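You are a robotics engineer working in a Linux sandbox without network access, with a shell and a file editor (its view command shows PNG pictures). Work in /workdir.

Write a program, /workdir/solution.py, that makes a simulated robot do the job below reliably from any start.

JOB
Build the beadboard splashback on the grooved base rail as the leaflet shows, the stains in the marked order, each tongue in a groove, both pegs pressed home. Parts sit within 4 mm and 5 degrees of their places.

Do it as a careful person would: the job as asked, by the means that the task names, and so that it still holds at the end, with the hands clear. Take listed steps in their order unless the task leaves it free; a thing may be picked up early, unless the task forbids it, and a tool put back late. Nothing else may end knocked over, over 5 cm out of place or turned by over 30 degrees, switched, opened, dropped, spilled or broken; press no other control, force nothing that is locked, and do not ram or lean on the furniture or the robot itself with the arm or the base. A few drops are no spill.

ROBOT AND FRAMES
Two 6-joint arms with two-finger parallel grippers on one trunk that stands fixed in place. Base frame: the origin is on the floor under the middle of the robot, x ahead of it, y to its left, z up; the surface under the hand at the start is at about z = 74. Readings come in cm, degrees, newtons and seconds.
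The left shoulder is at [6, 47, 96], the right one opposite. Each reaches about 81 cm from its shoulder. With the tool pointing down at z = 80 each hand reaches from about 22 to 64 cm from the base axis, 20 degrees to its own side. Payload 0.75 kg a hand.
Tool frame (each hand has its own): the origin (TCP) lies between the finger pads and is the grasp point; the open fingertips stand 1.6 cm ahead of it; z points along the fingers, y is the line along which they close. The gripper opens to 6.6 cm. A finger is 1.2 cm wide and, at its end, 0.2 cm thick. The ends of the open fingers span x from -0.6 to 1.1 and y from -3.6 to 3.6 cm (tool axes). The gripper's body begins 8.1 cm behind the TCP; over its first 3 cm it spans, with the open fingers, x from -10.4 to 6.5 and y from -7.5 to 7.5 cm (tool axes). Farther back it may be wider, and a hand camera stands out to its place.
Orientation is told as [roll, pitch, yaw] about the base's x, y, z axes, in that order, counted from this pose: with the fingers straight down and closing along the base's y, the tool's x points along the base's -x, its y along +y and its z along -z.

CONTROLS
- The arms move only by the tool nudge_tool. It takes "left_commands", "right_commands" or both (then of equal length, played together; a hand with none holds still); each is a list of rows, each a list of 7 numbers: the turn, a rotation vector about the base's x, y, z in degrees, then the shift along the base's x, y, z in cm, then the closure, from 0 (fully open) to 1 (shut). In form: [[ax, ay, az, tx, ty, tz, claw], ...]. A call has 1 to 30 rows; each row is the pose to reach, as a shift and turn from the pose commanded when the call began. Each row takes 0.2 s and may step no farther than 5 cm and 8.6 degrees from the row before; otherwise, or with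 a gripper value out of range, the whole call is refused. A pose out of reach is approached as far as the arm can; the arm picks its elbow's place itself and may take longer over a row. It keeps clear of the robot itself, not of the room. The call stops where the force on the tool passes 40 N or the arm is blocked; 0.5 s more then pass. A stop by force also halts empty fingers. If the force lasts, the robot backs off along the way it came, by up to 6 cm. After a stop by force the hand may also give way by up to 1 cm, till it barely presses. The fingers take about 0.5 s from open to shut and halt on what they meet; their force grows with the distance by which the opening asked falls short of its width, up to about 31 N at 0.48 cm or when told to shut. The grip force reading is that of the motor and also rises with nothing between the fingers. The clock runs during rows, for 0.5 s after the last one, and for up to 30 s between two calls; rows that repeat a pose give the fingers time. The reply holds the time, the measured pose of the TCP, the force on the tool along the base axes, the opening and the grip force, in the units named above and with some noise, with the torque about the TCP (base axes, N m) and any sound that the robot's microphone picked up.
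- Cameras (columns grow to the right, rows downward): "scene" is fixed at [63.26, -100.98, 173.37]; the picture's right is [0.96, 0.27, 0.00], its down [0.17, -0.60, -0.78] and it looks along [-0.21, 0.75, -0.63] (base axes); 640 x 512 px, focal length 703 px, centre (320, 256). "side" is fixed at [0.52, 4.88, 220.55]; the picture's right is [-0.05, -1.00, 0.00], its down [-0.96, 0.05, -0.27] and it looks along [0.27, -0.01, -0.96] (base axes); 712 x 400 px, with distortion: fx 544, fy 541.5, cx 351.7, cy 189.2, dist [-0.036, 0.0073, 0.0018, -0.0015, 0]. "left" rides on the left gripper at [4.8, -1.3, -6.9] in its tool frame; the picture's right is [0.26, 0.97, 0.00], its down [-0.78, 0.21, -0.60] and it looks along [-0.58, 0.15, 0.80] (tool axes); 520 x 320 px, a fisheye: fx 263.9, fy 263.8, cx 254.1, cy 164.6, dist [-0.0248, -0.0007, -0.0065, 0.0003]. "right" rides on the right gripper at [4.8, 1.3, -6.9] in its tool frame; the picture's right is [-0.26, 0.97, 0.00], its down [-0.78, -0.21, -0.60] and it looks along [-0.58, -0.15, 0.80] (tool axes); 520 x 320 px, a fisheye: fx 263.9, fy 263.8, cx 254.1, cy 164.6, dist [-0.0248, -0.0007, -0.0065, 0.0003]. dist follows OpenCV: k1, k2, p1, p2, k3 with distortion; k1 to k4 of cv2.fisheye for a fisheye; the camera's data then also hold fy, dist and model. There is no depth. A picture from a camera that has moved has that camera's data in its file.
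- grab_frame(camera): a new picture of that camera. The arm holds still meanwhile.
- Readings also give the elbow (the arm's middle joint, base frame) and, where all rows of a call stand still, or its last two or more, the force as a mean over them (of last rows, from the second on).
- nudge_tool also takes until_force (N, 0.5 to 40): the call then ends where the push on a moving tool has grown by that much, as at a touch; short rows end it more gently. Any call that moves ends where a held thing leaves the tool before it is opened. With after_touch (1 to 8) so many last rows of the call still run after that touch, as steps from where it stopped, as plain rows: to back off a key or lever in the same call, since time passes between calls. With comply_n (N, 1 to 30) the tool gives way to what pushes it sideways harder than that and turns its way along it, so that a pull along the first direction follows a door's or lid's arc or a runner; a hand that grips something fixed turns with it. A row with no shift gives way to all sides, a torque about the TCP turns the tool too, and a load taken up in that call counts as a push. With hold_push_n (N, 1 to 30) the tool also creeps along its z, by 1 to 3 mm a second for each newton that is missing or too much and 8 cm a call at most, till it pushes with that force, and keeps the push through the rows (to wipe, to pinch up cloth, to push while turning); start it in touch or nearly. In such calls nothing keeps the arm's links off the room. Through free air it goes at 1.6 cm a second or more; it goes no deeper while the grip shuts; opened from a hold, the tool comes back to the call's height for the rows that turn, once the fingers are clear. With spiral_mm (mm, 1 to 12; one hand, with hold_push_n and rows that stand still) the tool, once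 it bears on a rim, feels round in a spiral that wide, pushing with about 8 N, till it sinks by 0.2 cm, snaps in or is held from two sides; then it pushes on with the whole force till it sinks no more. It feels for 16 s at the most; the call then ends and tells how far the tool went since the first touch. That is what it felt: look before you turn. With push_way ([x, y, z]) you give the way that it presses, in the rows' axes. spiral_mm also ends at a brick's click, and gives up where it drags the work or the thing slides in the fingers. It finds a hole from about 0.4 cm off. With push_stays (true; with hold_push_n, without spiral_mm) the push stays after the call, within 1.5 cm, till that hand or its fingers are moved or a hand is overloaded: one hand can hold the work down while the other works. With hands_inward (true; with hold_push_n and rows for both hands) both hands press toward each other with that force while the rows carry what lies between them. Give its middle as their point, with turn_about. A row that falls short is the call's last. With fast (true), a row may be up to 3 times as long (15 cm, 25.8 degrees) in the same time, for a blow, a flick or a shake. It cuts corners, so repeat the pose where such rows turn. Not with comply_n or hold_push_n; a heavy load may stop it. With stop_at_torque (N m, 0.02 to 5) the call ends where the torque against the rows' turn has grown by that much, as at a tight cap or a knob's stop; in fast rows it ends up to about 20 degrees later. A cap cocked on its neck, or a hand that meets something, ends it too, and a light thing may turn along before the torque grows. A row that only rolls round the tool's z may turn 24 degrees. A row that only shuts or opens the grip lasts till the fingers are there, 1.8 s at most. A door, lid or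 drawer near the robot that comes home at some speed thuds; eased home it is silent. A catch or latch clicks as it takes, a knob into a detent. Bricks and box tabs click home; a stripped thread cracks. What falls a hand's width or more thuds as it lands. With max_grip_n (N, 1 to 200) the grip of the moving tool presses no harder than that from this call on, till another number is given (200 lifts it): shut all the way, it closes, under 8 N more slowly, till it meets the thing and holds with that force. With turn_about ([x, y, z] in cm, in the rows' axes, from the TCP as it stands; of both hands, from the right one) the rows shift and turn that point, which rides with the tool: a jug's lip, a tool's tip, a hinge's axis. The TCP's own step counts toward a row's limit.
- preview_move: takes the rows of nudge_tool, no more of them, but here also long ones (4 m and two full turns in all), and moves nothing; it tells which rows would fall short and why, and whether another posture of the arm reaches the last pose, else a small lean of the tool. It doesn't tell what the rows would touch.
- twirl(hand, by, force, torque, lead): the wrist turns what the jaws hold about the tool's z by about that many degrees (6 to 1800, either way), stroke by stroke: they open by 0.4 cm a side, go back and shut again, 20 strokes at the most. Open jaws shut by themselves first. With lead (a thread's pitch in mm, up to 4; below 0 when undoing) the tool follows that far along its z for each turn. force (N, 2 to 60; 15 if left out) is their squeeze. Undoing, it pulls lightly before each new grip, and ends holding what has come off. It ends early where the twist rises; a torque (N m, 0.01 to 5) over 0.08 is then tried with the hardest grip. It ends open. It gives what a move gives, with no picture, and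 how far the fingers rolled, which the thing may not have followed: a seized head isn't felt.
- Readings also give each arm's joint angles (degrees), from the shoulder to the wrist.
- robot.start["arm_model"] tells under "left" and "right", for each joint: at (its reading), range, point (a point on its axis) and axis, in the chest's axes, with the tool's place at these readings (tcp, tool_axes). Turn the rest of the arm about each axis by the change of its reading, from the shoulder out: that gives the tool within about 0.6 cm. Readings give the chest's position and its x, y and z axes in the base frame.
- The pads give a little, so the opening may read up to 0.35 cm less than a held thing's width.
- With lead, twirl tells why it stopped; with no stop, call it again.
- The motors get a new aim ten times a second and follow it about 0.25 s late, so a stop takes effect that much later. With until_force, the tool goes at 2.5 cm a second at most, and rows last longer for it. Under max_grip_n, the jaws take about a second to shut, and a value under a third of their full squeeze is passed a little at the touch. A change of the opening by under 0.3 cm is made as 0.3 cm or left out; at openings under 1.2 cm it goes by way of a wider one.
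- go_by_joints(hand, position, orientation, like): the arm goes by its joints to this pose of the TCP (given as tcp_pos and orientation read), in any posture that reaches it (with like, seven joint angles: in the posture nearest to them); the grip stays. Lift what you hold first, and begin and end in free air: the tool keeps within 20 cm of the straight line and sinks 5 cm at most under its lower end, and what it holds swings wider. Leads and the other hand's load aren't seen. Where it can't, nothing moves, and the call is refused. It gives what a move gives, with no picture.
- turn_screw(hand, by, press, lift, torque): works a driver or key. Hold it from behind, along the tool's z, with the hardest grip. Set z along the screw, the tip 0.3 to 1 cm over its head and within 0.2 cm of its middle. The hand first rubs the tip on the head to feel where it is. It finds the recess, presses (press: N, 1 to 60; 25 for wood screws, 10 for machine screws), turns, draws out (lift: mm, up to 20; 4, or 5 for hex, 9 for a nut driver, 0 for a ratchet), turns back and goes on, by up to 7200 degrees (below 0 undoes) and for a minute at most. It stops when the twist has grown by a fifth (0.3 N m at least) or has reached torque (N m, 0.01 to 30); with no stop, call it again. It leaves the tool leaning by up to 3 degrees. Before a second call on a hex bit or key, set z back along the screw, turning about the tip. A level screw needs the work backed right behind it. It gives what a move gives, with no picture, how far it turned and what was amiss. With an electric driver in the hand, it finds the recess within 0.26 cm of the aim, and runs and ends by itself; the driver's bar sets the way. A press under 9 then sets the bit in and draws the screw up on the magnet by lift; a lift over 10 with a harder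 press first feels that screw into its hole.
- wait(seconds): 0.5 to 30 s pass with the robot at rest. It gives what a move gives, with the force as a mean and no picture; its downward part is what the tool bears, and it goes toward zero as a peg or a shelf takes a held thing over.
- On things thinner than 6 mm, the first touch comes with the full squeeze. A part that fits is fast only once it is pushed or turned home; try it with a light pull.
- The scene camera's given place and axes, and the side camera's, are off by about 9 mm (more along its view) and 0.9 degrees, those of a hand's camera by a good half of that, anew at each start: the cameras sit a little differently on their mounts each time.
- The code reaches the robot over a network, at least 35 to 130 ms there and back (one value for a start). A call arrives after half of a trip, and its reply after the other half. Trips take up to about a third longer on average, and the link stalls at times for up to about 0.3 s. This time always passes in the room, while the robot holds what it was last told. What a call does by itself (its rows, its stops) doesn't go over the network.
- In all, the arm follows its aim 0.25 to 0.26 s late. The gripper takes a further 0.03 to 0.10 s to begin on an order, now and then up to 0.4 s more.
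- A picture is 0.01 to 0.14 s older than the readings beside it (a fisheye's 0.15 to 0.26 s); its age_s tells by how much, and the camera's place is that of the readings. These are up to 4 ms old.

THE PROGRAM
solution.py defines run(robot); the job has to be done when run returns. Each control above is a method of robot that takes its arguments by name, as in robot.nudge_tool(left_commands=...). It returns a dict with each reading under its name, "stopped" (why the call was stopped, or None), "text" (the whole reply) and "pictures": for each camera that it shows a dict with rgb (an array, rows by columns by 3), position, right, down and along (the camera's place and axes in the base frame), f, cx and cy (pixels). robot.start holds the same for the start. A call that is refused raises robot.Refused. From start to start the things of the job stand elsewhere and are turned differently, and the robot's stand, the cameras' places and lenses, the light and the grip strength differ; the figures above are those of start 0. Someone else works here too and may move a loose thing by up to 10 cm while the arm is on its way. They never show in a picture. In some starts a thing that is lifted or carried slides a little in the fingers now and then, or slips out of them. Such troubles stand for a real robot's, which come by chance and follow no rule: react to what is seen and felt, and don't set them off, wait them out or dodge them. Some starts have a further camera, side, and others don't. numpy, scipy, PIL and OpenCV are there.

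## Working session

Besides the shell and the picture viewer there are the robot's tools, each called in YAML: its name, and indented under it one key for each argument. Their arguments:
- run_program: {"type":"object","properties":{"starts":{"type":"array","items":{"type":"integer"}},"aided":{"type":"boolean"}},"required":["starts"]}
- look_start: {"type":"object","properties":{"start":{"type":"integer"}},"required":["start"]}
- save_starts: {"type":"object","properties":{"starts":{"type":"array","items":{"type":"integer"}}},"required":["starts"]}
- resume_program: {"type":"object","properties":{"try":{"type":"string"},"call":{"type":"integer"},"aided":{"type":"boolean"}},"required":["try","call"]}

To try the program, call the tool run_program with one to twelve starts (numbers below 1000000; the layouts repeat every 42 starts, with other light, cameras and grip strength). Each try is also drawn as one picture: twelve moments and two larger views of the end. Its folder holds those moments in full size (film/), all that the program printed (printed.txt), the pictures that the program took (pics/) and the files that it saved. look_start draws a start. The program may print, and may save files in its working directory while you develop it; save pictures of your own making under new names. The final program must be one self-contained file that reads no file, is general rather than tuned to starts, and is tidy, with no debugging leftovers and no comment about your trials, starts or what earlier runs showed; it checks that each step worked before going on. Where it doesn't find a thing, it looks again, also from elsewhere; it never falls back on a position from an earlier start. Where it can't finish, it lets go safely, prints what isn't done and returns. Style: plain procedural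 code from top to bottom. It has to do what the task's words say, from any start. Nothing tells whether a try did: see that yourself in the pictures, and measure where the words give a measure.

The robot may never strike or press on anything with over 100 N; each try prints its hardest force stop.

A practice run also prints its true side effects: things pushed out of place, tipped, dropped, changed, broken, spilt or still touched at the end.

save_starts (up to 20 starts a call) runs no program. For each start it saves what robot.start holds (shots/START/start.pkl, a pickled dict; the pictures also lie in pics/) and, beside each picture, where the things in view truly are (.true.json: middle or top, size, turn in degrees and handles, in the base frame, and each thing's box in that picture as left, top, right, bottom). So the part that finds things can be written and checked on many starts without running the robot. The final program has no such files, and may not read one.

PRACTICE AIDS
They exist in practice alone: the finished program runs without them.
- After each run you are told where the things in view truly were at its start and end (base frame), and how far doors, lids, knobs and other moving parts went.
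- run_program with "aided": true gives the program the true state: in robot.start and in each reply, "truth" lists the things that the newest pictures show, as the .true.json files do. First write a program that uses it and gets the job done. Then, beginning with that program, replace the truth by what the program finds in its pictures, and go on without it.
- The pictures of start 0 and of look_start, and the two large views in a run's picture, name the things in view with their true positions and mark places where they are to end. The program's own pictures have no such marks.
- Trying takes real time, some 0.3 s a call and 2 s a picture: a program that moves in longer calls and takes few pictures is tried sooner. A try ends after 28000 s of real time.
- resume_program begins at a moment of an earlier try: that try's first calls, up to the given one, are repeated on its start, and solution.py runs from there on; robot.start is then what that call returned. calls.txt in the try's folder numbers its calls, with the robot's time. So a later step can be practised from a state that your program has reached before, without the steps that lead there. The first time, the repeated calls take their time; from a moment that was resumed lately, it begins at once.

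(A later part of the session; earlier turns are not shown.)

```bash
cd /workdir; cat src/p4_vision.py src/p5_calib.py
```

```text
# ---------------------------------------------------------------- pictures

def project(lens, points):
    """Pixels of points given in the camera's frame."""
    x, y, z = points[..., 0], points[..., 1], points[..., 2]
    k = lens.get("dist")
    if lens.get("model") == "fisheye":
        radius = np.hypot(x, y) + 1e-9
        angle = np.minimum(np.arctan2(radius, z), 1.5)
        scale = angle * np.polyval([*k[3::-1], 1], angle ** 2) / radius
        x, y = x * scale, y * scale
    else:
        x, y = x / np.maximum(z, 1), y / np.maximum(z, 1)
        if k is not None:
            r2 = np.minimum(x * x + y * y, 2)
            scale = np.polyval([k[4], k[1], k[0], 1], r2)
            x, y = (x * scale + 2 * k[2] * x * y + k[3] * (r2 + 2 * x * x),
                    y * scale + 2 * k[3] * x * y + k[2] * (r2 + 2 * y * y))
    return np.stack([lens["f"] * x + lens["cx"], lens.get("fy", lens["f"]) * y + lens["cy"]], -1)


def pixels(shot, points):
    return project(shot.lens, (points - shot.T[:3, 3]) @ shot.T[:3, :3])


def sample(image, uv):
    """Bilinear values of a picture at pixels uv; zero outside it."""
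    flat = uv.reshape(-1, 2).astype(np.float32)
    padded = np.pad(flat, ((0, 512 - len(flat) % 512), (0, 0))).reshape(-1, 512, 2)
    values = cv2.remap(image, padded, None, cv2.INTER_LINEAR).reshape((-1,) + image.shape[2:])
    return values[:len(flat)].reshape(uv.shape[:-1] + image.shape[2:])


def grey_gains(rgb):
    """Channel gains that make the picture's commonest tint, that of the table, neutral."""
    small = cv2.resize(rgb.astype(np.float32), None, fx=0.25, fy=0.25, interpolation=cv2.INTER_AREA).reshape(-1, 3)
    small = small[(small.min(1) > 35) & (small.max(1) < 170)]
    tints = np.log(small[:, [0, 2]] / small[:, [1]])
    centre = np.zeros(2)
    for width in (0.12, 0.08, 0.05, 0.04, 0.03, 0.03):
        weights = np.exp(-((tints - centre) ** 2).sum(1) / (2 * width ** 2)) + 1e-9
        centre = weights @ tints / weights.sum()
    return np.exp([-centre[0], 0, -centre[1]]).astype(np.float32)


def make_shot(picture, gains):
    """A picture with its camera's pose, colour features, and how much each pixel looks like wood or unlike the table."""
    turn = Rotation.from_matrix(np.array([picture["right"], picture["down"], picture["along"]]).T).as_matrix()
    rgb = picture["rgb"].astype(np.float32) * gains
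    soft = cv2.GaussianBlur(rgb, (0, 0), 1.0)
    warmth = (soft[..., 0] - soft[..., 2]) / (soft.sum(2) + 40)
    mix = np.array([[1 / 3, 1 / 3, 1 / 3], [1.5, 0, -1.5], [-0.5, 1, -0.5]], np.float32)
    usable = np.zeros(warmth.shape, np.uint8)
    usable[3:-3, 3:-3] = 1
    if picture.get("model") == "fisheye":
        rows, columns = np.indices(warmth.shape)
        usable[np.hypot(columns - picture["cx"], rows - picture["cy"]) > 0.96 * picture["f"]] = 0
    shot = Record(lens={k: v for k, v in picture.items() if k != "rgb"}, T=pose(turn, picture["position"]),
                  rgb=soft, features=cv2.GaussianBlur(rgb, (0, 0), 0.6) @ mix.T,
                  wood=np.clip((warmth - 0.02) / 0.05, 0, 1), usable=usable, for_edges=usable.copy())
    spots = grid(np.arange(32, 66, 1.5), np.arange(-45, 45, 1.5), [TABLE])
    uv = pixels(shot, spots[in_view(shot, spots)])
    greys = sample(soft.mean(2), uv)[sample(shot.wood, uv) < 0.2]
    shot.level = level = np.median(greys) if len(greys) > 40 else 110.0
    bright = (soft.mean(2) - min(1.4 * level, 0.55 * level + 115)) / min(0.3 * level, 0.3 * (255 - level))
    shot.solid = np.maximum(shot.wood, np.clip(bright, 0, 1)).astype(np.float32)
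    return shot


def solids(things):
    """All boxes of these things: inverse poses, centres, half sizes."""
    boxes = [(inv(t.T), box.mean(0), (box[1] - box[0]) / 2) for t in things for box in t.shape.boxes]
    return [np.array(column) for column in zip(*boxes)]


def first_hit(origin, rays, things):
    """How far along each ray (in lengths of the ray) the first of the things is met; infinite if none."""
    if not things:
        return np.full(len(rays), np.inf)
    inverses, centres, halves = solids(things)
    start = (inverses[:, :3, :3] @ origin + inverses[:, :3, 3] - centres)[..., None]
    way = inverses[:, :3, :3] @ rays.T + 1e-9
    middle, half = -start / way, halves[..., None] / abs(way)
    near, far = (middle - half).max(1), (middle + half).min(1)
    return np.where((near < far) & (near > 0), near, np.inf).min(0)


def hide(shot, mask):
    """Marks pixels that may show the robot as unusable; for edges, only those that are as dark and grey as it is."""
    shot.usable[mask] = 0
    dull = (mask & (shot.wood < 0.5) & (shot.rgb.mean(2) < 0.9 * shot.level)).astype(np.uint8)
    shot.for_edges[cv2.dilate(cv2.erode(dull, np.ones((3, 3), np.uint8)), np.ones((7, 7), np.uint8)) > 0] = 0


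def in_view(shot, points, for_edges=False):
    usable = sample(shot.for_edges if for_edges else shot.usable, pixels(shot, points))
    return (usable > 0) & ((points - shot.T[:3, 3]) @ shot.T[:3, 2] > 1)


def outline(shot, thing):
    """The visible points of a thing's outline: place, pixel, outward normal, whether the table is behind, weight."""
    eye = shot.T[:3, 3]
    S = thing.shape.samples @ thing.T[:3, :3].T
    S[:, 0] += thing.T[:3, 3]
    facing = np.einsum("nij,nj->ni", S[:, 2:], eye - S[:, 0]) > 0
    S = S[facing[:, 0] != facing[:, 1]]
    S = S[in_view(shot, S[:, 0], for_edges=True)]
    points, runs = S[:, 0], S[:, 1]
    outward = unit(np.cross(runs, points - eye))
    outward *= np.sign((outward * (S[:, 2] + S[:, 3])).sum(1))[:, None]
    uv = pixels(shot, points)
    along = (pixels(shot, points + 0.1 * runs) - uv) * 10
    normals = unit(along[:, ::-1] * [1, -1])
    normals *= np.sign(((pixels(shot, points + 0.05 * outward) - uv) * normals).sum(1))[:, None]
    distance = norm(points - eye, axis=1)
    others = obstacles(thing) + [thing]
    clear = first_hit(eye, points + 0.07 * unit(S[:, 2] + S[:, 3]) - eye, others) > 1 - 0.02 / distance
    clear &= norm(along, axis=1) * distance / shot.lens["f"] > 0.15 * norm(runs, axis=1)
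    beside = points + outward * (2.5 * distance / shot.lens["f"])[:, None] - eye
    clear &= np.isinf(first_hit(eye, beside, [thing])) | (thing.kind == "fixture")
    ground = apply(inv(state.fixture.T), eye + beside * ((TABLE - eye[2]) / np.minimum(beside[:, 2], -1e-6))[:, None])
    plain = np.isinf(first_hit(eye, beside, others)) & (abs(ground[:, 0]) < 48) & (abs(ground[:, 1] + 2) < 24)
    weights = np.minimum(norm(along, axis=1) / 4, 1)
    return points[clear], uv[clear], normals[clear], plain[clear], weights[clear]


def edge_profiles(shot, uv, normals, plain, offsets):
    """Along each normal: the picture's gradient, and how much it looks like a thing's outline (0 to 1)."""
    line = uv[:, None] + offsets[None, :, None] * normals[:, None]
    across, along = normals[:, None], normals[:, None, ::-1] * [1, -1]
    change = sum(sample(shot.features, line - across / 2 + k * along) -
                 sample(shot.features, line + across / 2 + k * along) for k in (-0.8, 0.8)) / 2
    gradient = norm(change, axis=2)
    solid, wood = (np.clip(1.6 * (sample(image, line - 2.5 * across) - sample(image, line + 2.5 * across)), 0, 1)
                   for image in (shot.solid, shot.wood))
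    likeness = gradient ** 2 / (gradient ** 2 + 50) * np.where(plain[:, None], solid, 0.3 + 0.5 * wood)
    return gradient, likeness * sample(shot.for_edges, line)


def edge_rows(shot, points, uv, normals, centre):
    """How far each outline point moves along its normal, in pixels, for a small shift and turn about centre."""
    slope = np.stack([((pixels(shot, points + 0.01 * e) - uv) * normals).sum(1) / 0.01 for e in np.eye(3)], 1)
    return np.c_[slope, np.cross(points - centre, slope)]


def best_guess(rows, likeness, weights, offsets, mean, covariance):
    """The shift and turn, drawn about mean, that lays the outline best on the edges."""
    random = np.random.default_rng(len(rows))
    step = offsets[1] - offsets[0]
    centre, spread, stiffness = mean, covariance, inv(covariance)
    for _ in range(7):
        blur = max(1.0, 0.25 * np.sqrt(np.mean(((rows @ spread) * rows).sum(1))))
        table = cv2.GaussianBlur(likeness.astype(np.float32), (0, 0), blur / step, sigmaY=0.01,
                                 borderType=cv2.BORDER_CONSTANT) * (weights * blur)[:, None]
        guesses = centre + random.normal(size=(700, 6)) @ np.linalg.cholesky(spread).T
        columns = np.clip(np.rint((guesses @ rows.T - offsets[0]) / step), 0, len(offsets) - 1).astype(int)
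        scores = table[np.arange(len(rows)), columns].sum(1)
        scores -= 0.004 * weights.sum() * (((guesses - mean) @ stiffness) * (guesses - mean)).sum(1)
        best = guesses[np.argsort(-scores)[:35]]
        centre, spread = best.mean(0), 0.9 * np.cov(best.T) + 0.1 * spread
    return centre


def fit_outline(shots, thing, mover, covariance):
    """Moves mover (the thing, or the shot's camera) until the thing's outline lies on the pictures' edges.

    Returns the share of the outline that found an edge, its length, and the normal equations of the edges.
    """
    sign = 1 if mover is thing else -1
    expected, stiffness = mover.T.copy(), inv(covariance)
    result = Record(share=0.0, length=0.0, H=np.zeros((6, 6)), g=np.zeros(6))
    for stage, reach in enumerate((None, None, 4.0, 2.5, 2.0)):
        seen = [(shot, *outline(shot, thing)) for shot in shots]
        seen = [entry for entry in seen if len(entry[1])]
        if sum(len(entry[1]) for entry in seen) < 8:
            return result
        rows = sign * np.concatenate([edge_rows(s, P, uv, n, mover.T[:3, 3]) for s, P, uv, n, _, _ in seen])
        weights = np.concatenate([entry[5] for entry in seen])
        if reach is None:
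            spread = covariance * (1.0, 0.15)[stage]
            doubt = np.sqrt(np.mean(((rows @ spread) * rows).sum(1)))
            if doubt < 1.2:
                continue
            offsets = np.linspace(-1, 1, 81) * min(3.5 * doubt + 3, 70)
        else:
            offsets = np.arange(-reach - 0.5, reach + 0.6, 0.5)
        profiles = [edge_profiles(s, uv, n, plain, offsets) for s, _, uv, n, plain, _ in seen]
        gradient, likeness = (np.concatenate(column) for column in zip(*profiles))
        if reach is None:
            mover.T = nudged(mover.T, best_guess(rows, likeness, weights, offsets, np.zeros(6), spread))
            continue
        peaks = (gradient[:, 1:-1] >= gradient[:, :-2]) & (gradient[:, 1:-1] > gradient[:, 2:])
        merit = peaks * likeness[:, 1:-1] * np.sqrt(gradient[:, 1:-1]) * np.exp(-(offsets[1:-1] / reach) ** 2)
        index, column = np.arange(len(rows)), merit.argmax(1) + 1
        before, peak, after = (gradient[index, column + k] for k in (-1, 0, 1))
        found = offsets[column] + np.clip(0.25 * (before - after) / np.minimum(before - 2 * peak + after, -1e-6), -1, 1)
        trust = likeness[index, column] * (merit.max(1) > 0)
        move, away = np.zeros(6), gap(mover.T, expected)
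        for _ in range(5):
            misses = rows @ move - found
            pull = weights * trust / (1 + (misses / (0.3 * reach)) ** 2) ** 2 / 0.7 ** 2
            result.H = rows.T @ (rows * pull[:, None])
            move -= np.linalg.solve(result.H + stiffness, rows.T @ (pull * misses) + stiffness @ (away + move))
        mover.T = nudged(mover.T, move)
        misses = rows @ move - found
        result.g = rows.T @ (pull * misses)
        result.length = weights.sum()
        near = abs(misses) < np.clip(0.1 * norm(rows[:, :3], axis=1), 1, 1.6)
        result.share = weights[near & (trust > 0.12)].sum() / result.length
    return result


def spread_of(T, shifts, turns):
    """Covariance in the base's axes from standard deviations (cm, degrees) along the axes of T."""
    axes = np.kron(np.eye(2), T[:3, :3])
    return axes @ np.diag(np.r_[shifts, np.multiply(turns, DEG)] ** 2) @ axes.T


# ---------------------------------------------------------------- where the hands truly are
# Each arm has a list of corrections, fitted to its camera's pictures of the rail and the racks:
# base (6), camera mount (6), and for each joint an offset, a give under gravity and two waves.

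CORRECTION_DOUBT = np.r_[1.6, 1.6, 0.4, np.array([0.3, 0.3, 1.2]) * DEG, 0.35, 0.35, 0.6, np.full(3, 0.25 * DEG),
                         np.array([1, 1.5, 1.5, 2, 2, 2]) * DEG, np.array([0.01, 0.15, 0.15, 1, 1, 0.01]) * DEG,
                         np.full(12, 0.4 * DEG)]
PICTURE_NOISE = np.diag(np.r_[np.full(3, 0.04), np.full(3, 0.09 * DEG)] ** 2)


def joint_errors(arm, u, corrections):
    offset, give, sine, cosine = corrections[12:].reshape(4, 6)
    return offset + give * gravity_torque(arm, u) + sine * np.sin(u) + cosine * np.cos(u)


def base_error(arm, corrections):
    return shift(*arm.shoulder) @ twist(corrections[:6]) @ shift(*-arm.shoulder)


def true_links(arm, u, corrections=None):
    corrections = arm.corrections if corrections is None else corrections
    base = base_error(arm, corrections)
    return [base @ frame for frame in links(arm, u + joint_errors(arm, u, corrections))]


def tool_pose(arm):
    return true_links(arm, arm.joints)[-1]


def camera_mount(arm, corrections=None):
    return arm.mount @ twist((arm.corrections if corrections is None else corrections)[6:12])


def solve(arm, T):
    """Joint readings at which the tool is truly at T."""
    goal = joints_for(arm, inv(base_error(arm, arm.corrections)) @ T)
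    return goal - joint_errors(arm, goal - joint_errors(arm, goal, arm.corrections), arm.corrections)


def camera_slopes(arm, u):
    """Camera poses for an array of joint readings, and their change with each correction."""
    def cameras(corrections):
        return true_links(arm, u, corrections)[-1] @ camera_mount(arm, corrections)

    now = cameras(arm.corrections)
    moved = np.stack([cameras(arm.corrections + 1e-5 * e) for e in np.eye(len(arm.corrections))], 1)
    turn = moved[..., :3, :3] @ np.swapaxes(now[:, None, :3, :3], -1, -2)
    slopes = np.concatenate([moved[..., :3, 3] - now[:, None, :3, 3], turn[..., [2, 0, 1], [1, 2, 0]]], -1)
    return now, np.swapaxes(slopes, 1, 2) / 1e-5


def calibrate(arm):
    """Fits the arm's corrections to all its sightings so far."""
    for _ in range(3 if len(arm.sightings) < 6 else 1):
        H = np.diag(CORRECTION_DOUBT ** -2.0)
        g = H @ arm.corrections
        H[6:12, 6:12] += arm.finger_fit.H
        g[6:12] += arm.finger_fit.H @ (arm.corrections[6:12] - arm.finger_fit.mount)
        poses, slopes = camera_slopes(arm, np.array([s.joints for s in arm.sightings]))
        for sighting, T, J in zip(arm.sightings, poses, slopes):
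            miss = gap(T, sighting.T)
            weight = 1 if sighting is arm.sightings[-1] else 1 / (1 + miss @ sighting.H @ miss / 60)
            H += weight * J.T @ sighting.H @ J
            g += weight * J.T @ (sighting.H @ miss + sighting.g)
        arm.covariance = inv(H)
        arm.corrections = arm.corrections - arm.covariance @ g


def register(arm, shot):
    """Finds the camera's true pose from the rail and the racks, and learns from it."""
    poses, slopes = camera_slopes(arm, shot.joints[None])
    shot.T = poses[0]
    fit = fit_outline([shot], state.fixture, shot, slopes[0] @ arm.covariance @ slopes[0].T + 2 * PICTURE_NOISE)
    arm.sightings = [sighting for sighting in arm.sightings if sighting.joints is not shot.joints]
    if fit.share < 0.45 or fit.length < 25:
        shot.T = poses[0]
        return
    soften = inv(np.eye(6) + fit.H @ PICTURE_NOISE)
    arm.sightings.append(Record(joints=shot.joints, T=shot.T, H=soften @ fit.H, g=soften @ fit.g))
    calibrate(arm)


FINGER_LINES = [((0.87, 0.24, 1.6), (1.7, 1.96, -2.5), np.linspace(0.06, 0.85, 24)),
                ((0.6, 0, 1.6), (-0.11, 0, 1.6), np.linspace(0.25, 0.75, 5)),
                ((-0.11, 0, 1.6), (-1.58, 0.41, -2.5), np.linspace(0.06, 0.95, 24))]


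def fit_fingers(arm, shots):
    """Finds how the camera sits on the hand from the dark, open fingers in its pictures."""
    grey = np.mean([shot.features[..., 0] for shot in shots], 0)
    light = np.mean([np.log(shot.features[..., 0] + 25) for shot in shots], 0)
    view = Record(lens=shots[0].lens, T=arm.mount)
    lines = np.array([(np.add(a, f * np.subtract(b, a)), np.subtract(b, a), (0.2, 0.65, -0.45))
                      for a, b, fractions in FINGER_LINES for f in fractions])
    lines[:, [0, 2], 1] += OPENING / 2
    points, runs, middles = np.concatenate([lines, lines * [1, -1, 1]]).transpose(1, 0, 2)

    def seen():
        uv = pixels(view, points)
        normals = unit((pixels(view, points + 0.01 * runs) - uv)[:, ::-1] * [1, -1])
        return uv, normals * np.sign(((uv - pixels(view, middles)) * normals).sum(1))[:, None]

    steps = np.arange(-1.3, 1.31, 0.1)
    guesses = grid(steps, steps, np.arange(-2, 2.1, 0.2))
    uv, normals = project(view.lens, apply(inv(view.T), points) - guesses[:, None]), seen()[1]
    soft = cv2.GaussianBlur(light, (0, 0), 1.2)
    inside, outside = sample(soft, uv - 2.5 * normals), sample(soft, uv + 2.5 * normals)
    scores = (np.clip(outside - inside, -0.3, 0.3) * (inside > 1) * (outside > 1)).sum(1)
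    mount = np.r_[guesses[np.argmax(scores - 0.3 * (guesses ** 2).sum(1))], 0, 0, 0]
    stiffness = np.diag(CORRECTION_DOUBT[6:12] ** -2.0)
    for reach in (6, 4, 3, 2, 2, 2):
        view.T = arm.mount @ twist(mount)
        uv, normals = seen()
        offsets = np.arange(-reach - 1, reach + 1.1, 0.5)
        line = uv[:, None] + offsets[None, :, None] * normals[:, None]
        rise, slope = (sample(im, line[:, 2:]) - sample(im, line[:, :-2]) for im in (light, grey))
        index, column = np.arange(len(uv)), rise[:, 1:-1].argmax(1) + 1
        before, peak, after = (slope[index, column + k] for k in (-1, 0, 1))
        found = offsets[column + 1] + np.clip(0.25 * (before - after) / np.minimum(before - 2 * peak + after, -1e-6), -1, 1)
        rows = -edge_rows(view, points, uv, normals, view.T[:3, 3]) @ np.kron(np.eye(2), view.T[:3, :3])
        pull = np.clip(rise[index, column] / 0.1, 0, 1) ** 2 * (uv[:, 1] < len(grey) - 8)
        pull = pull / (1 + (found / (0.4 * reach)) ** 2) ** 2
        H = rows.T @ (rows * pull[:, None])
        mount = mount + np.linalg.solve(H + stiffness, rows.T @ (pull * found) - stiffness @ mount)
    H = inv(np.eye(6) + H @ np.diag(np.r_[np.full(3, 0.04), np.full(3, 0.3 * DEG)] ** 2)) @ H
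    return Record(mount=mount, H=H, share=np.mean(abs(found) < 1))


def begin_calibration(arm, picture):
    arm.gains = grey_gains(picture["rgb"])
    arm.mount = inv(links(arm, arm.joints)[-1]) @ make_shot(picture, arm.gains).T
    arm.corrections = np.zeros(len(CORRECTION_DOUBT))
    arm.covariance = np.diag(CORRECTION_DOUBT ** 2)
    arm.finger_fit = Record(mount=np.zeros(6), H=np.zeros((6, 6)))
    arm.sightings = []


FINGER_SECTIONS = ((1.7, (-0.3, 0.95), (0, 0.3)), (-2.5, (-1.65, 1.8), (0, 2.05)),
                   (-3.6, (-2.3, 2.3), (-0.2, 3.6)), (-5.5, (-3.6, 2.8), (-0.2, 4.2)), (-8, (-6, 2), (-0.2, 5)))


def mask_fingers(arm, shot):
    """Marks the pixels that the hand's own fingers cover as unusable."""
    into_camera = inv(camera_mount(arm))
    covered = np.zeros_like(shot.usable)
    for side in (-1, 1):
        rings = [grid(xs, side * (arm.width / 2 + np.array(ys)), [z]) for z, xs, ys in FINGER_SECTIONS]
        for a, b in zip(rings, rings[1:]):
            corners = np.concatenate([a + (b - a) * f for f in (0, 0.33, 0.67, 1)])
            uv = project(shot.lens, apply(into_camera, corners)).round().astype(np.int32)
            cv2.fillConvexPoly(covered, cv2.convexHull(uv), 1)
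    hide(shot, cv2.dilate(covered, np.ones((7, 7), np.uint8)) > 0)
```

```bash
cd /workdir; cat src/p6_motion.py src/p7_look.py
```

```text
# ---------------------------------------------------------------- room to move

FINGER_TAPER = np.array([(-7.5, -3, 3, 2.8), (-5.5, -2.7, 2.7, 2.6), (-2.5, -1.6, 1.7, 2.0), (1.6, -0.25, 0.9, 0.25)])
AMPLE = 3.0
TABLE_HALF_WIDTH = 60.0
ROBOT_STAND = Record(boxes=np.array([[(-20, -58, 70), (18.2, 58, 83.2)]]))


def hand_balls(arm, opening):
    """Balls (x, y, z, radius) in the tool's frame that cover the hand."""
    balls = [(4.8, -1.3 * arm.side, -6.9, 2.2), (0, 0, -12, 4.4), (0, 0, -16, 4.4), (0, 0, -20, 4.4)]
    for z in (1.6, 0.7, -0.3, -1.4, -2.5, -4, -5.5, -7):
        low, high, thick = (np.interp(z, FINGER_TAPER[:, 0], FINGER_TAPER[:, k]) for k in (1, 2, 3))
        balls += [(x, side * (opening / 2 + y), z, 0) for x in np.linspace(low, high, 2 if z > -2 else 3)
                  for y in (0, thick) for side in (-1, 1)]
    return np.r_[balls, grid([-1.6, 1.6], np.linspace(-6.2, 6.2, 6), [-9.2], [2]),
                 grid([-8.8, -6.8, -4.6], [-0.9, 0.9], [-11.4, -9.1], [2.1])]


def hand_shape(arm, opening):
    half, camera = opening / 2, -1.3 * arm.side
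    return Record(boxes=np.array([(-1.4, 1.5, -half - 1.4, half + 1.4, -1, 1.6),
                                  (-2.7, 2.7, -half - 2.6, half + 2.6, -7.5, -1), (-3, 3, -7.5, 7.5, -11, -7.5),
                                  (-3.6, 3.6, -3.6, 3.6, -23, -8), (-10.4, -3, -2.3, 2.3, -13, -7.5),
                                  (3, 6.5, camera - 1.6, camera + 1.6, -9, -5.3)]).reshape(-1, 3, 2).transpose(0, 2, 1))


def body_of(arm):
    """The hand, forearm and upper arm as things."""
    frames = true_links(arm, arm.joints)
    limb = Record(boxes=np.array([[(-4, -4, -3), (4.5, 4, 33)]]))
    return [Record(T=frames[6], shape=hand_shape(arm, arm.width)), Record(T=frames[2], shape=limb),
            Record(T=frames[1] @ spin(1, arm.crank), shape=limb)]


def other(arm):
    return state.arms[arm is state.arms[0]]


def room(points, radii, things):
    """For each set of balls (sets by balls by 3), their least distance from the things, up to AMPLE."""
    least = np.full(len(points), AMPLE)
    for thing in things:
        boxes = thing.shape.boxes
        low, high = boxes[:, 0].min(0), boxes[:, 1].max(0)
        extent = abs(thing.T[:3, :3]) @ (high - low) / 2 + AMPLE
        sets, balls = np.nonzero((abs(points - apply(thing.T, (low + high) / 2)) < extent + radii[:, None]).all(2))
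        local = apply(inv(thing.T), points[sets, balls])[:, None]
        beyond = np.maximum(boxes[:, 0] - local, local - boxes[:, 1])
        distance = norm(np.maximum(beyond, 0), axis=2) + np.minimum(beyond.max(2), 0)
        np.minimum.at(least, sets, distance.min(1) - radii[balls])
    return least


def clearance(arm, path, opening, things, carried=()):
    """The least distance of the arm, and of points that it carries, from the things and the table, pose by pose."""
    frames = true_links(arm, path)
    hand, fore = hand_balls(arm, opening), grid([0], [0], np.arange(2, 29, 4), [4.2])
    hand = np.r_[hand, np.c_[np.reshape(carried, (-1, 3)), np.zeros(len(carried))]]
    points = np.concatenate([apply(frames[6], hand[:, :3]), apply(frames[2], fore[:, :3])], 1)
    radii = np.r_[hand[:, 3], fore[:, 3]]
    sideways = abs((points[:, :len(hand)] - state.fixture.T[:3, 3]) @ state.fixture.T[:3, 0]) + hand[:, 3]
    stand = Record(T=base_error(arm, arm.corrections), shape=ROBOT_STAND)
    return np.minimum.reduce([room(points, radii, [*things, stand]), (points[..., 2] - radii).min(1) - TABLE + 0.2,
                              TABLE_HALF_WIDTH - sideways.max(1)])


def free_way(arm, path, opening=0.0):
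    """Clearance along a path for the arm as it is now (or opened wider), with what it holds, from everything else."""
    carried = apply(arm.grip, arm.held.shape.skin) if arm.held else ()
    return clearance(arm, path, max(arm.width, opening), obstacles(arm.held) + body_of(other(arm)), carried)


def joint_line(corners):
    """Joint readings along straight lines through the corners, at most some 2 cm apart at the hand."""
    counts = np.ceil(abs(np.diff(corners, axis=0)) @ [60, 55, 45, 25, 30, 12] / 2).astype(int)
    return np.concatenate([np.linspace(a, b, count, endpoint=False)
                           for a, b, count in zip(corners, corners[1:], counts)] + [corners[-1:], corners[-1:]])


def ways_out(arm, u):
    """The joint readings u, and those from which the tool is drawn back or up by a few cm with the most room."""
    tool = true_links(arm, u)[-1]
    moves = grid((-7, 0, 7), (-7, 0, 7), (0, 5, 10)) - 3 * tool[:3, 2]
    outs = solve(arm, np.array([shift(*move) @ tool for move in moves]))
    outs = outs[np.isfinite(strain(outs)) & (abs(outs - u).max(1) < 45 * DEG)]
    least = sum(free_way(arm, u + share * (outs - u)) for share in (0.25, 0.5, 1)) if len(outs) else []
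    return np.r_[[u], outs[np.argsort(least)[:-4:-1]]]


def find_route(arm, goal):
    """A short path of joint readings to goal that keeps clear of everything, or None."""
    random = np.random.default_rng(1)
    start = arm.joints
    ends = free_way(arm, np.array([start, goal]))
    if ends[1] < min(ends[0], 0) - 0.5:
        return None
    exits, entries = ways_out(arm, start), ways_out(arm, goal)
    routes = [np.array([start, a, b, goal]) for a in exits for b in entries]
    for size in np.geomspace(0.15, 1.2, 400):
        a, b = random.choice(exits), random.choice(entries)
        vias = a + np.sort(random.uniform(-0.1, 1.1, (2, 1)), 0) * (b - a)
        vias += size * (random.normal(size=(2, 6)) * [0.3, 0.25, 0.3, 0.4, 0.4, 0.4] + [0, -0.4, 0.1, 0, 0, 0])
        routes.append(np.r_[[start, a], np.clip(vias, JOINT_LOW + 0.05, JOINT_HIGH - 0.05), [b, goal]])
    tight = None
    for corners in sorted(routes, key=lambda c: norm(np.diff(c, axis=0) * [3, 3, 2, 1, 1, 1], axis=1).sum()):
        path = joint_line(corners)
        steps = np.arange(len(path))
        ample, least = (np.minimum(most, np.minimum(ends[0] + growth * steps, ends[1] + growth * steps[::-1]) - 0.3)
                        for most, growth in ((2.2, 0.2), (1.0, 0.05)))
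        need = least if tight is None else ample
        if (free_way(arm, path[::5]) >= need[::5]).all():
            free = free_way(arm, path)
            if (free >= ample).all():
                return path
            if tight is None and (free >= least).all():
                tight = path
    return tight


# ---------------------------------------------------------------- moving

class Setback(Exception):
    """Raised when a step has not gone as planned and has to be begun anew."""


def take_in(reply):
    """Notes a reply's readings, and moves what is held along with the hands."""
    for arm in state.arms:
        take_reading(arm, reply)
        if arm.held:
            arm.held.T = tool_pose(arm) @ arm.grip


def send(arms, paths, touching=False, **options):
    """One call that takes the arms through joint readings, a row each."""
    commands, ends = {}, []
    for arm, path in zip(arms, paths):
        if not np.isfinite(path).all():
            raise Setback("a pose is out of reach")
        origin, slack, rows = links(arm, arm.command)[-1], arm.slack, []
        for before, u in zip(np.r_[[arm.aim], path], path):
            slack = np.clip(slack + (u - before) / (0.1 * DEG), -1, 1)
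            command = u + lag(arm, u, slack)
            move = gap(links(arm, command)[-1], origin)
            rows.append([*(move[3:] / DEG).tolist(), *move[:3].tolist(), 1 - arm.opening / OPENING])
        commands[arm.name + "_commands"] = rows
        ends.append((path[-1], command, slack))
    reply = state.robot.nudge_tool(**commands, **options)
    take_in(reply)
    fell_short = False
    for arm, end in zip(arms, ends):
        arm.aim, arm.command, arm.slack = end
        far_off = not touching and abs(arm.joints - arm.aim).max() > 3 * DEG
        if reply["stopped"] or options or far_off:
            arm.slack = np.zeros(6)
            arm.aim, arm.command = arm.joints, arm.joints + lag(arm, arm.joints, arm.slack)
        elif not touching:
            arm.command += 0.5 * (arm.joints - arm.aim)
        fell_short |= far_off
    for arm in arms:
        if arm.held and arm.opening == 0 and arm.width < 0.25:
            raise Setback(f"the {arm.held.kind} slipped out of the fingers")
    if (reply["stopped"] or fell_short) and not touching:
        raise Setback("the arm did not get where it was sent")
    return reply


def glide(arms, paths, pace=3.5, touching=False):
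    """Takes the arms along paths of joint readings, easing in and out, at most pace cm a row."""
    paths = [np.r_[[arm.aim], path] for arm, path in zip(arms, paths)]
    if not np.isfinite(paths).all():
        raise Setback("a pose is out of reach")
    steps = []
    for arm, path in zip(arms, paths):
        tools = links(arm, path)[-1]
        moves = np.array([gap(B, A) for A, B in zip(tools, tools[1:])])
        steps += [norm(moves[:, :3], axis=1) / pace, norm(moves[:, 3:], axis=1) / (1.9 * DEG * pace),
                  abs(np.diff(path, axis=0)).max(1) / (2.5 * DEG * pace)]
    progress = np.r_[0, np.cumsum(np.max(steps, 0) + 1e-6)]
    calls = int(np.ceil(progress[-1] / 22))
    for call in range(calls):
        share = np.linspace(0, 1, 2 + int(1.3 * progress[-1] / calls))[1:]
        marks = (call + 0.5 * share + 0.25 * (1 - np.cos(np.pi * share))) * progress[-1] / calls
        reply = send(arms, [np.stack([np.interp(marks, progress, u) for u in path.T], 1) for path in paths], touching)
    return reply


def resting_joints(arm):
    return np.array([-18 * arm.side, -8, 85, 0, 85, 0]) * DEG


def travel(arm, goal):
    """Takes the arm through free air to these joint readings; if need be, empty hands go up and aside first."""
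    if not np.isfinite(goal).all():
        raise Setback("a pose is out of reach")
    path = find_route(arm, goal)
    for mover in (other(arm), arm):
        if path is None and not (mover.held and mover is not arm):
            aside = find_route(mover, resting_joints(mover))
            if aside is not None:
                glide([mover], [aside[1:]])
                path = find_route(arm, goal)
    if path is None:
        raise Setback(f"the {arm.name} arm finds no free way")
    glide([arm], [path[1:]])


def rest(arm):
    """Takes the arm up and aside."""
    if abs(arm.joints - resting_joints(arm)).max() > 3 * DEG:
        travel(arm, resting_joints(arm))


def aimed_pose(arm):
    return true_links(arm, arm.aim)[-1]


def straight(arms, goals, pace=1.0, touching=False):
    """Moves the tools along straight lines to their goals."""
    count = max(len(between(aimed_pose(arm), goal)) for arm, goal in zip(arms, goals))
    lines = [np.array([nudged(aimed_pose(arm), f * gap(goal, aimed_pose(arm))) for f in np.linspace(0, 1, count)[1:]])
             for arm, goal in zip(arms, goals)]
    return glide(arms, [solve(arm, line) for arm, line in zip(arms, lines)], pace, touching)


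def set_fingers(arms, opening):
    if any(arm.opening != opening for arm in arms):
        for arm in arms:
            arm.opening = opening
        send(arms, [arm.aim[None] for arm in arms], touching=True)


# ---------------------------------------------------------------- looking

def cover(shot, things, margin):
    """Which pixels these things cover, grown by margin."""
    mask = np.zeros_like(shot.usable)
    for thing in things:
        for low, high in thing.shape.boxes + [[-margin], [margin]]:
            long = np.argmax(high - low)
            cuts = np.linspace(low[long], high[long], 2 + int((high - low)[long] / 5))
            for a, b in zip(cuts, cuts[1:]):
                low[long], high[long] = a, b
                points = apply(inv(shot.T) @ thing.T, grid(*np.linspace(low, high, 3).T))
                points = points[points[:, 2] > 0.3 * norm(points, axis=1)]
                if len(points) > 2:
                    cv2.fillConvexPoly(mask, cv2.convexHull(project(shot.lens, points).round().astype(np.int32)), 1)
    return mask > 0


def hand_shot(arm, picture):
    shot = make_shot(picture, arm.gains)
    arm.joints = shot.joints = joints_for(arm, shot.T @ inv(arm.mount))
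    shot.T = tool_pose(arm) @ camera_mount(arm)
    mask_fingers(arm, shot)
    hide(shot, cover(shot, body_of(other(arm)), 0.3))
    register(arm, shot)
    if arm.held:
        arm.held.T = tool_pose(arm) @ arm.grip
        shot.T = tool_pose(arm) @ camera_mount(arm)
    return shot


def is_gone(shot, thing):
    """Whether the picture shows bare table where the thing should lie."""
    box = thing.shape.boxes[0]
    points = apply(thing.T, box.mean(0) + 0.8 * np.linspace(-0.5, 0.5, 9)[:, None] * (box[1] - box[0]) * (np.ptp(box, axis=0) > 5))
    eye = shot.T[:3, 3]
    seen = in_view(shot, points) & (first_hit(eye, points - eye, obstacles(thing)) > 1) & (norm(points - eye, axis=1) < 40)
    solid = sample(cv2.dilate(shot.solid, np.ones((7, 7), np.uint8)), pixels(shot, points))
    return (solid[seen] < 0.2).sum() > 2


def take_shot(arm):
    """A picture from the hand's camera, with its true pose; things that it shows to have been moved count as lost."""
    time.sleep(0.3)
    shot = hand_shot(arm, state.robot.grab_frame(camera=arm.name)["pictures"][arm.name])
    for thing in state.things:
        if thing.where == "table" and is_gone(shot, thing):
            thing.where = "lost"
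    return shot


def frames_along(ways):
    """Poses whose z axes point along these ways."""
    ways = unit(np.asarray(ways, float))
    return spin(2, np.arctan2(ways[..., 1], ways[..., 0])) @ spin(1, np.arccos(ways[..., 2]))


def line_of_sight(arm):
    """The way, in the tool's axes, in which the camera sees past the fingers and what they hold."""
    ways = unit(np.array([(-0.34, 0.09 * arm.side, 0.94), (-0.25, 0.5, 0.9), (-0.25, -0.5, 0.9)]))
    if not arm.held:
        return ways[0]
    rays = unit(apply(arm.grip, arm.held.shape.skin) - camera_mount(arm)[:3, 3])
    return ways[(ways @ rays.T).max(1).argmin()]


def viewpoint(arm, target, toward, distance, subject=None):
    """Joint readings from which the camera sees target, as nearly as may be from the side that toward points to."""
    random = np.random.default_rng(2)
    ways = unit(unit(np.array(toward, float)) + random.normal(size=(90, 3)) * np.linspace(0, 0.8, 90)[:, None])
    ranges = distance * np.exp((0.5 + random.normal(size=90)) * np.linspace(0, 0.35, 90)).clip(0.8, None)
    rolls = spin(2, np.arange(16) * np.pi / 8) @ inv(frames_along(line_of_sight(arm)))
    tools = frames_along(-ways)[:, None] @ rolls
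    eyes = target + ranges[:, None] * ways
    tools[..., :3, 3] = eyes[:, None] - tools[..., :3, :3] @ camera_mount(arm)[:3, 3]
    u = solve(arm, tools)
    hidden = first_hit(target, eyes - target, obstacles(subject, state.fixture) + body_of(other(arm))) < 1
    costs = 3 * norm(ways - ways[0], axis=1) + 3 * abs(np.log(ranges / distance)) + 5 * hidden
    costs = (costs[:, None] + strain(u) + 0.25 * np.nan_to_num(norm(u - arm.joints, axis=2))).ravel()
    u = u.reshape(-1, 6)[np.argsort(costs)[:min(300, np.isfinite(costs).sum())]]
    for group in np.array_split(u, 10):
        free = np.nonzero(free_way(arm, group, 0 if arm.held else OPENING) > 2.5)[0]
        if len(free):
            return group[free[0]]
    if distance > 45:
        raise Setback(f"the {arm.name} camera finds no place to look from")
    return viewpoint(arm, target, toward, 1.5 * distance, subject)


def nearer_arm(point):
    return state.arms[int(point[1] < 0)]


def look_at(arm, target, toward, distance=22.0, subject=None):
    """A picture of target, from the side that toward (in the panel's axes) points to."""
    travel(arm, viewpoint(arm, target, state.fixture.T[:3, :3] @ toward, distance, subject))
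    if not arm.held and arm.opening < OPENING:
        set_fingers([arm], OPENING)
    return take_shot(arm)


def spread_about(T, shifts, turns, thing):
    """Covariance of a thing's pose when it shifts and turns by these deviations about the frame T."""
    lever = np.eye(6)
    lever[:3, 3:] = np.cross(np.eye(3), thing.T[:3, 3] - T[:3, 3]).T
    return lever @ spread_of(T, shifts, turns) @ lever.T


def look_over_half(arm):
    """Pictures of the arm's half of the table, from above and from the front."""
    rest(other(arm))
    views = ((20, -10, (0, -0.2, 1)), (28, -14, (0.4, -0.4, 1)), (24, 4, (0.2, -0.1, 1)),
             (8, 6, (0.4, -0.2, 1)), (4, -12, (0.3, 0, 1)), (12, -2, (0.1, -1, 0.8)))
    return [look_at(arm, in_panel(-arm.side * x, y)[:3, 3], np.multiply(toward, (-arm.side, 1, 1)), 32) for x, y, toward in views]


def look_over_table():
    return [shot for arm in state.arms for shot in look_over_half(arm)]


def survey():
    """Takes each camera over its half of the table, and learns from that where the hands truly are."""
    firsts = [hand_shot(arm, state.robot.start["pictures"][arm.name]) for arm in state.arms]
    shots = []
    for arm, first in zip(state.arms, firsts):
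        own = [first] + look_over_half(arm)
        if len(arm.sightings) < 3:
            raise GiveUp(f"the {arm.name} camera does not find the rail")
        arm.finger_fit = fit_fingers(arm, own)
        calibrate(arm)
        for shot in own:
            mask_fingers(arm, shot)
            register(arm, shot)
        shots += own
    return shots
```

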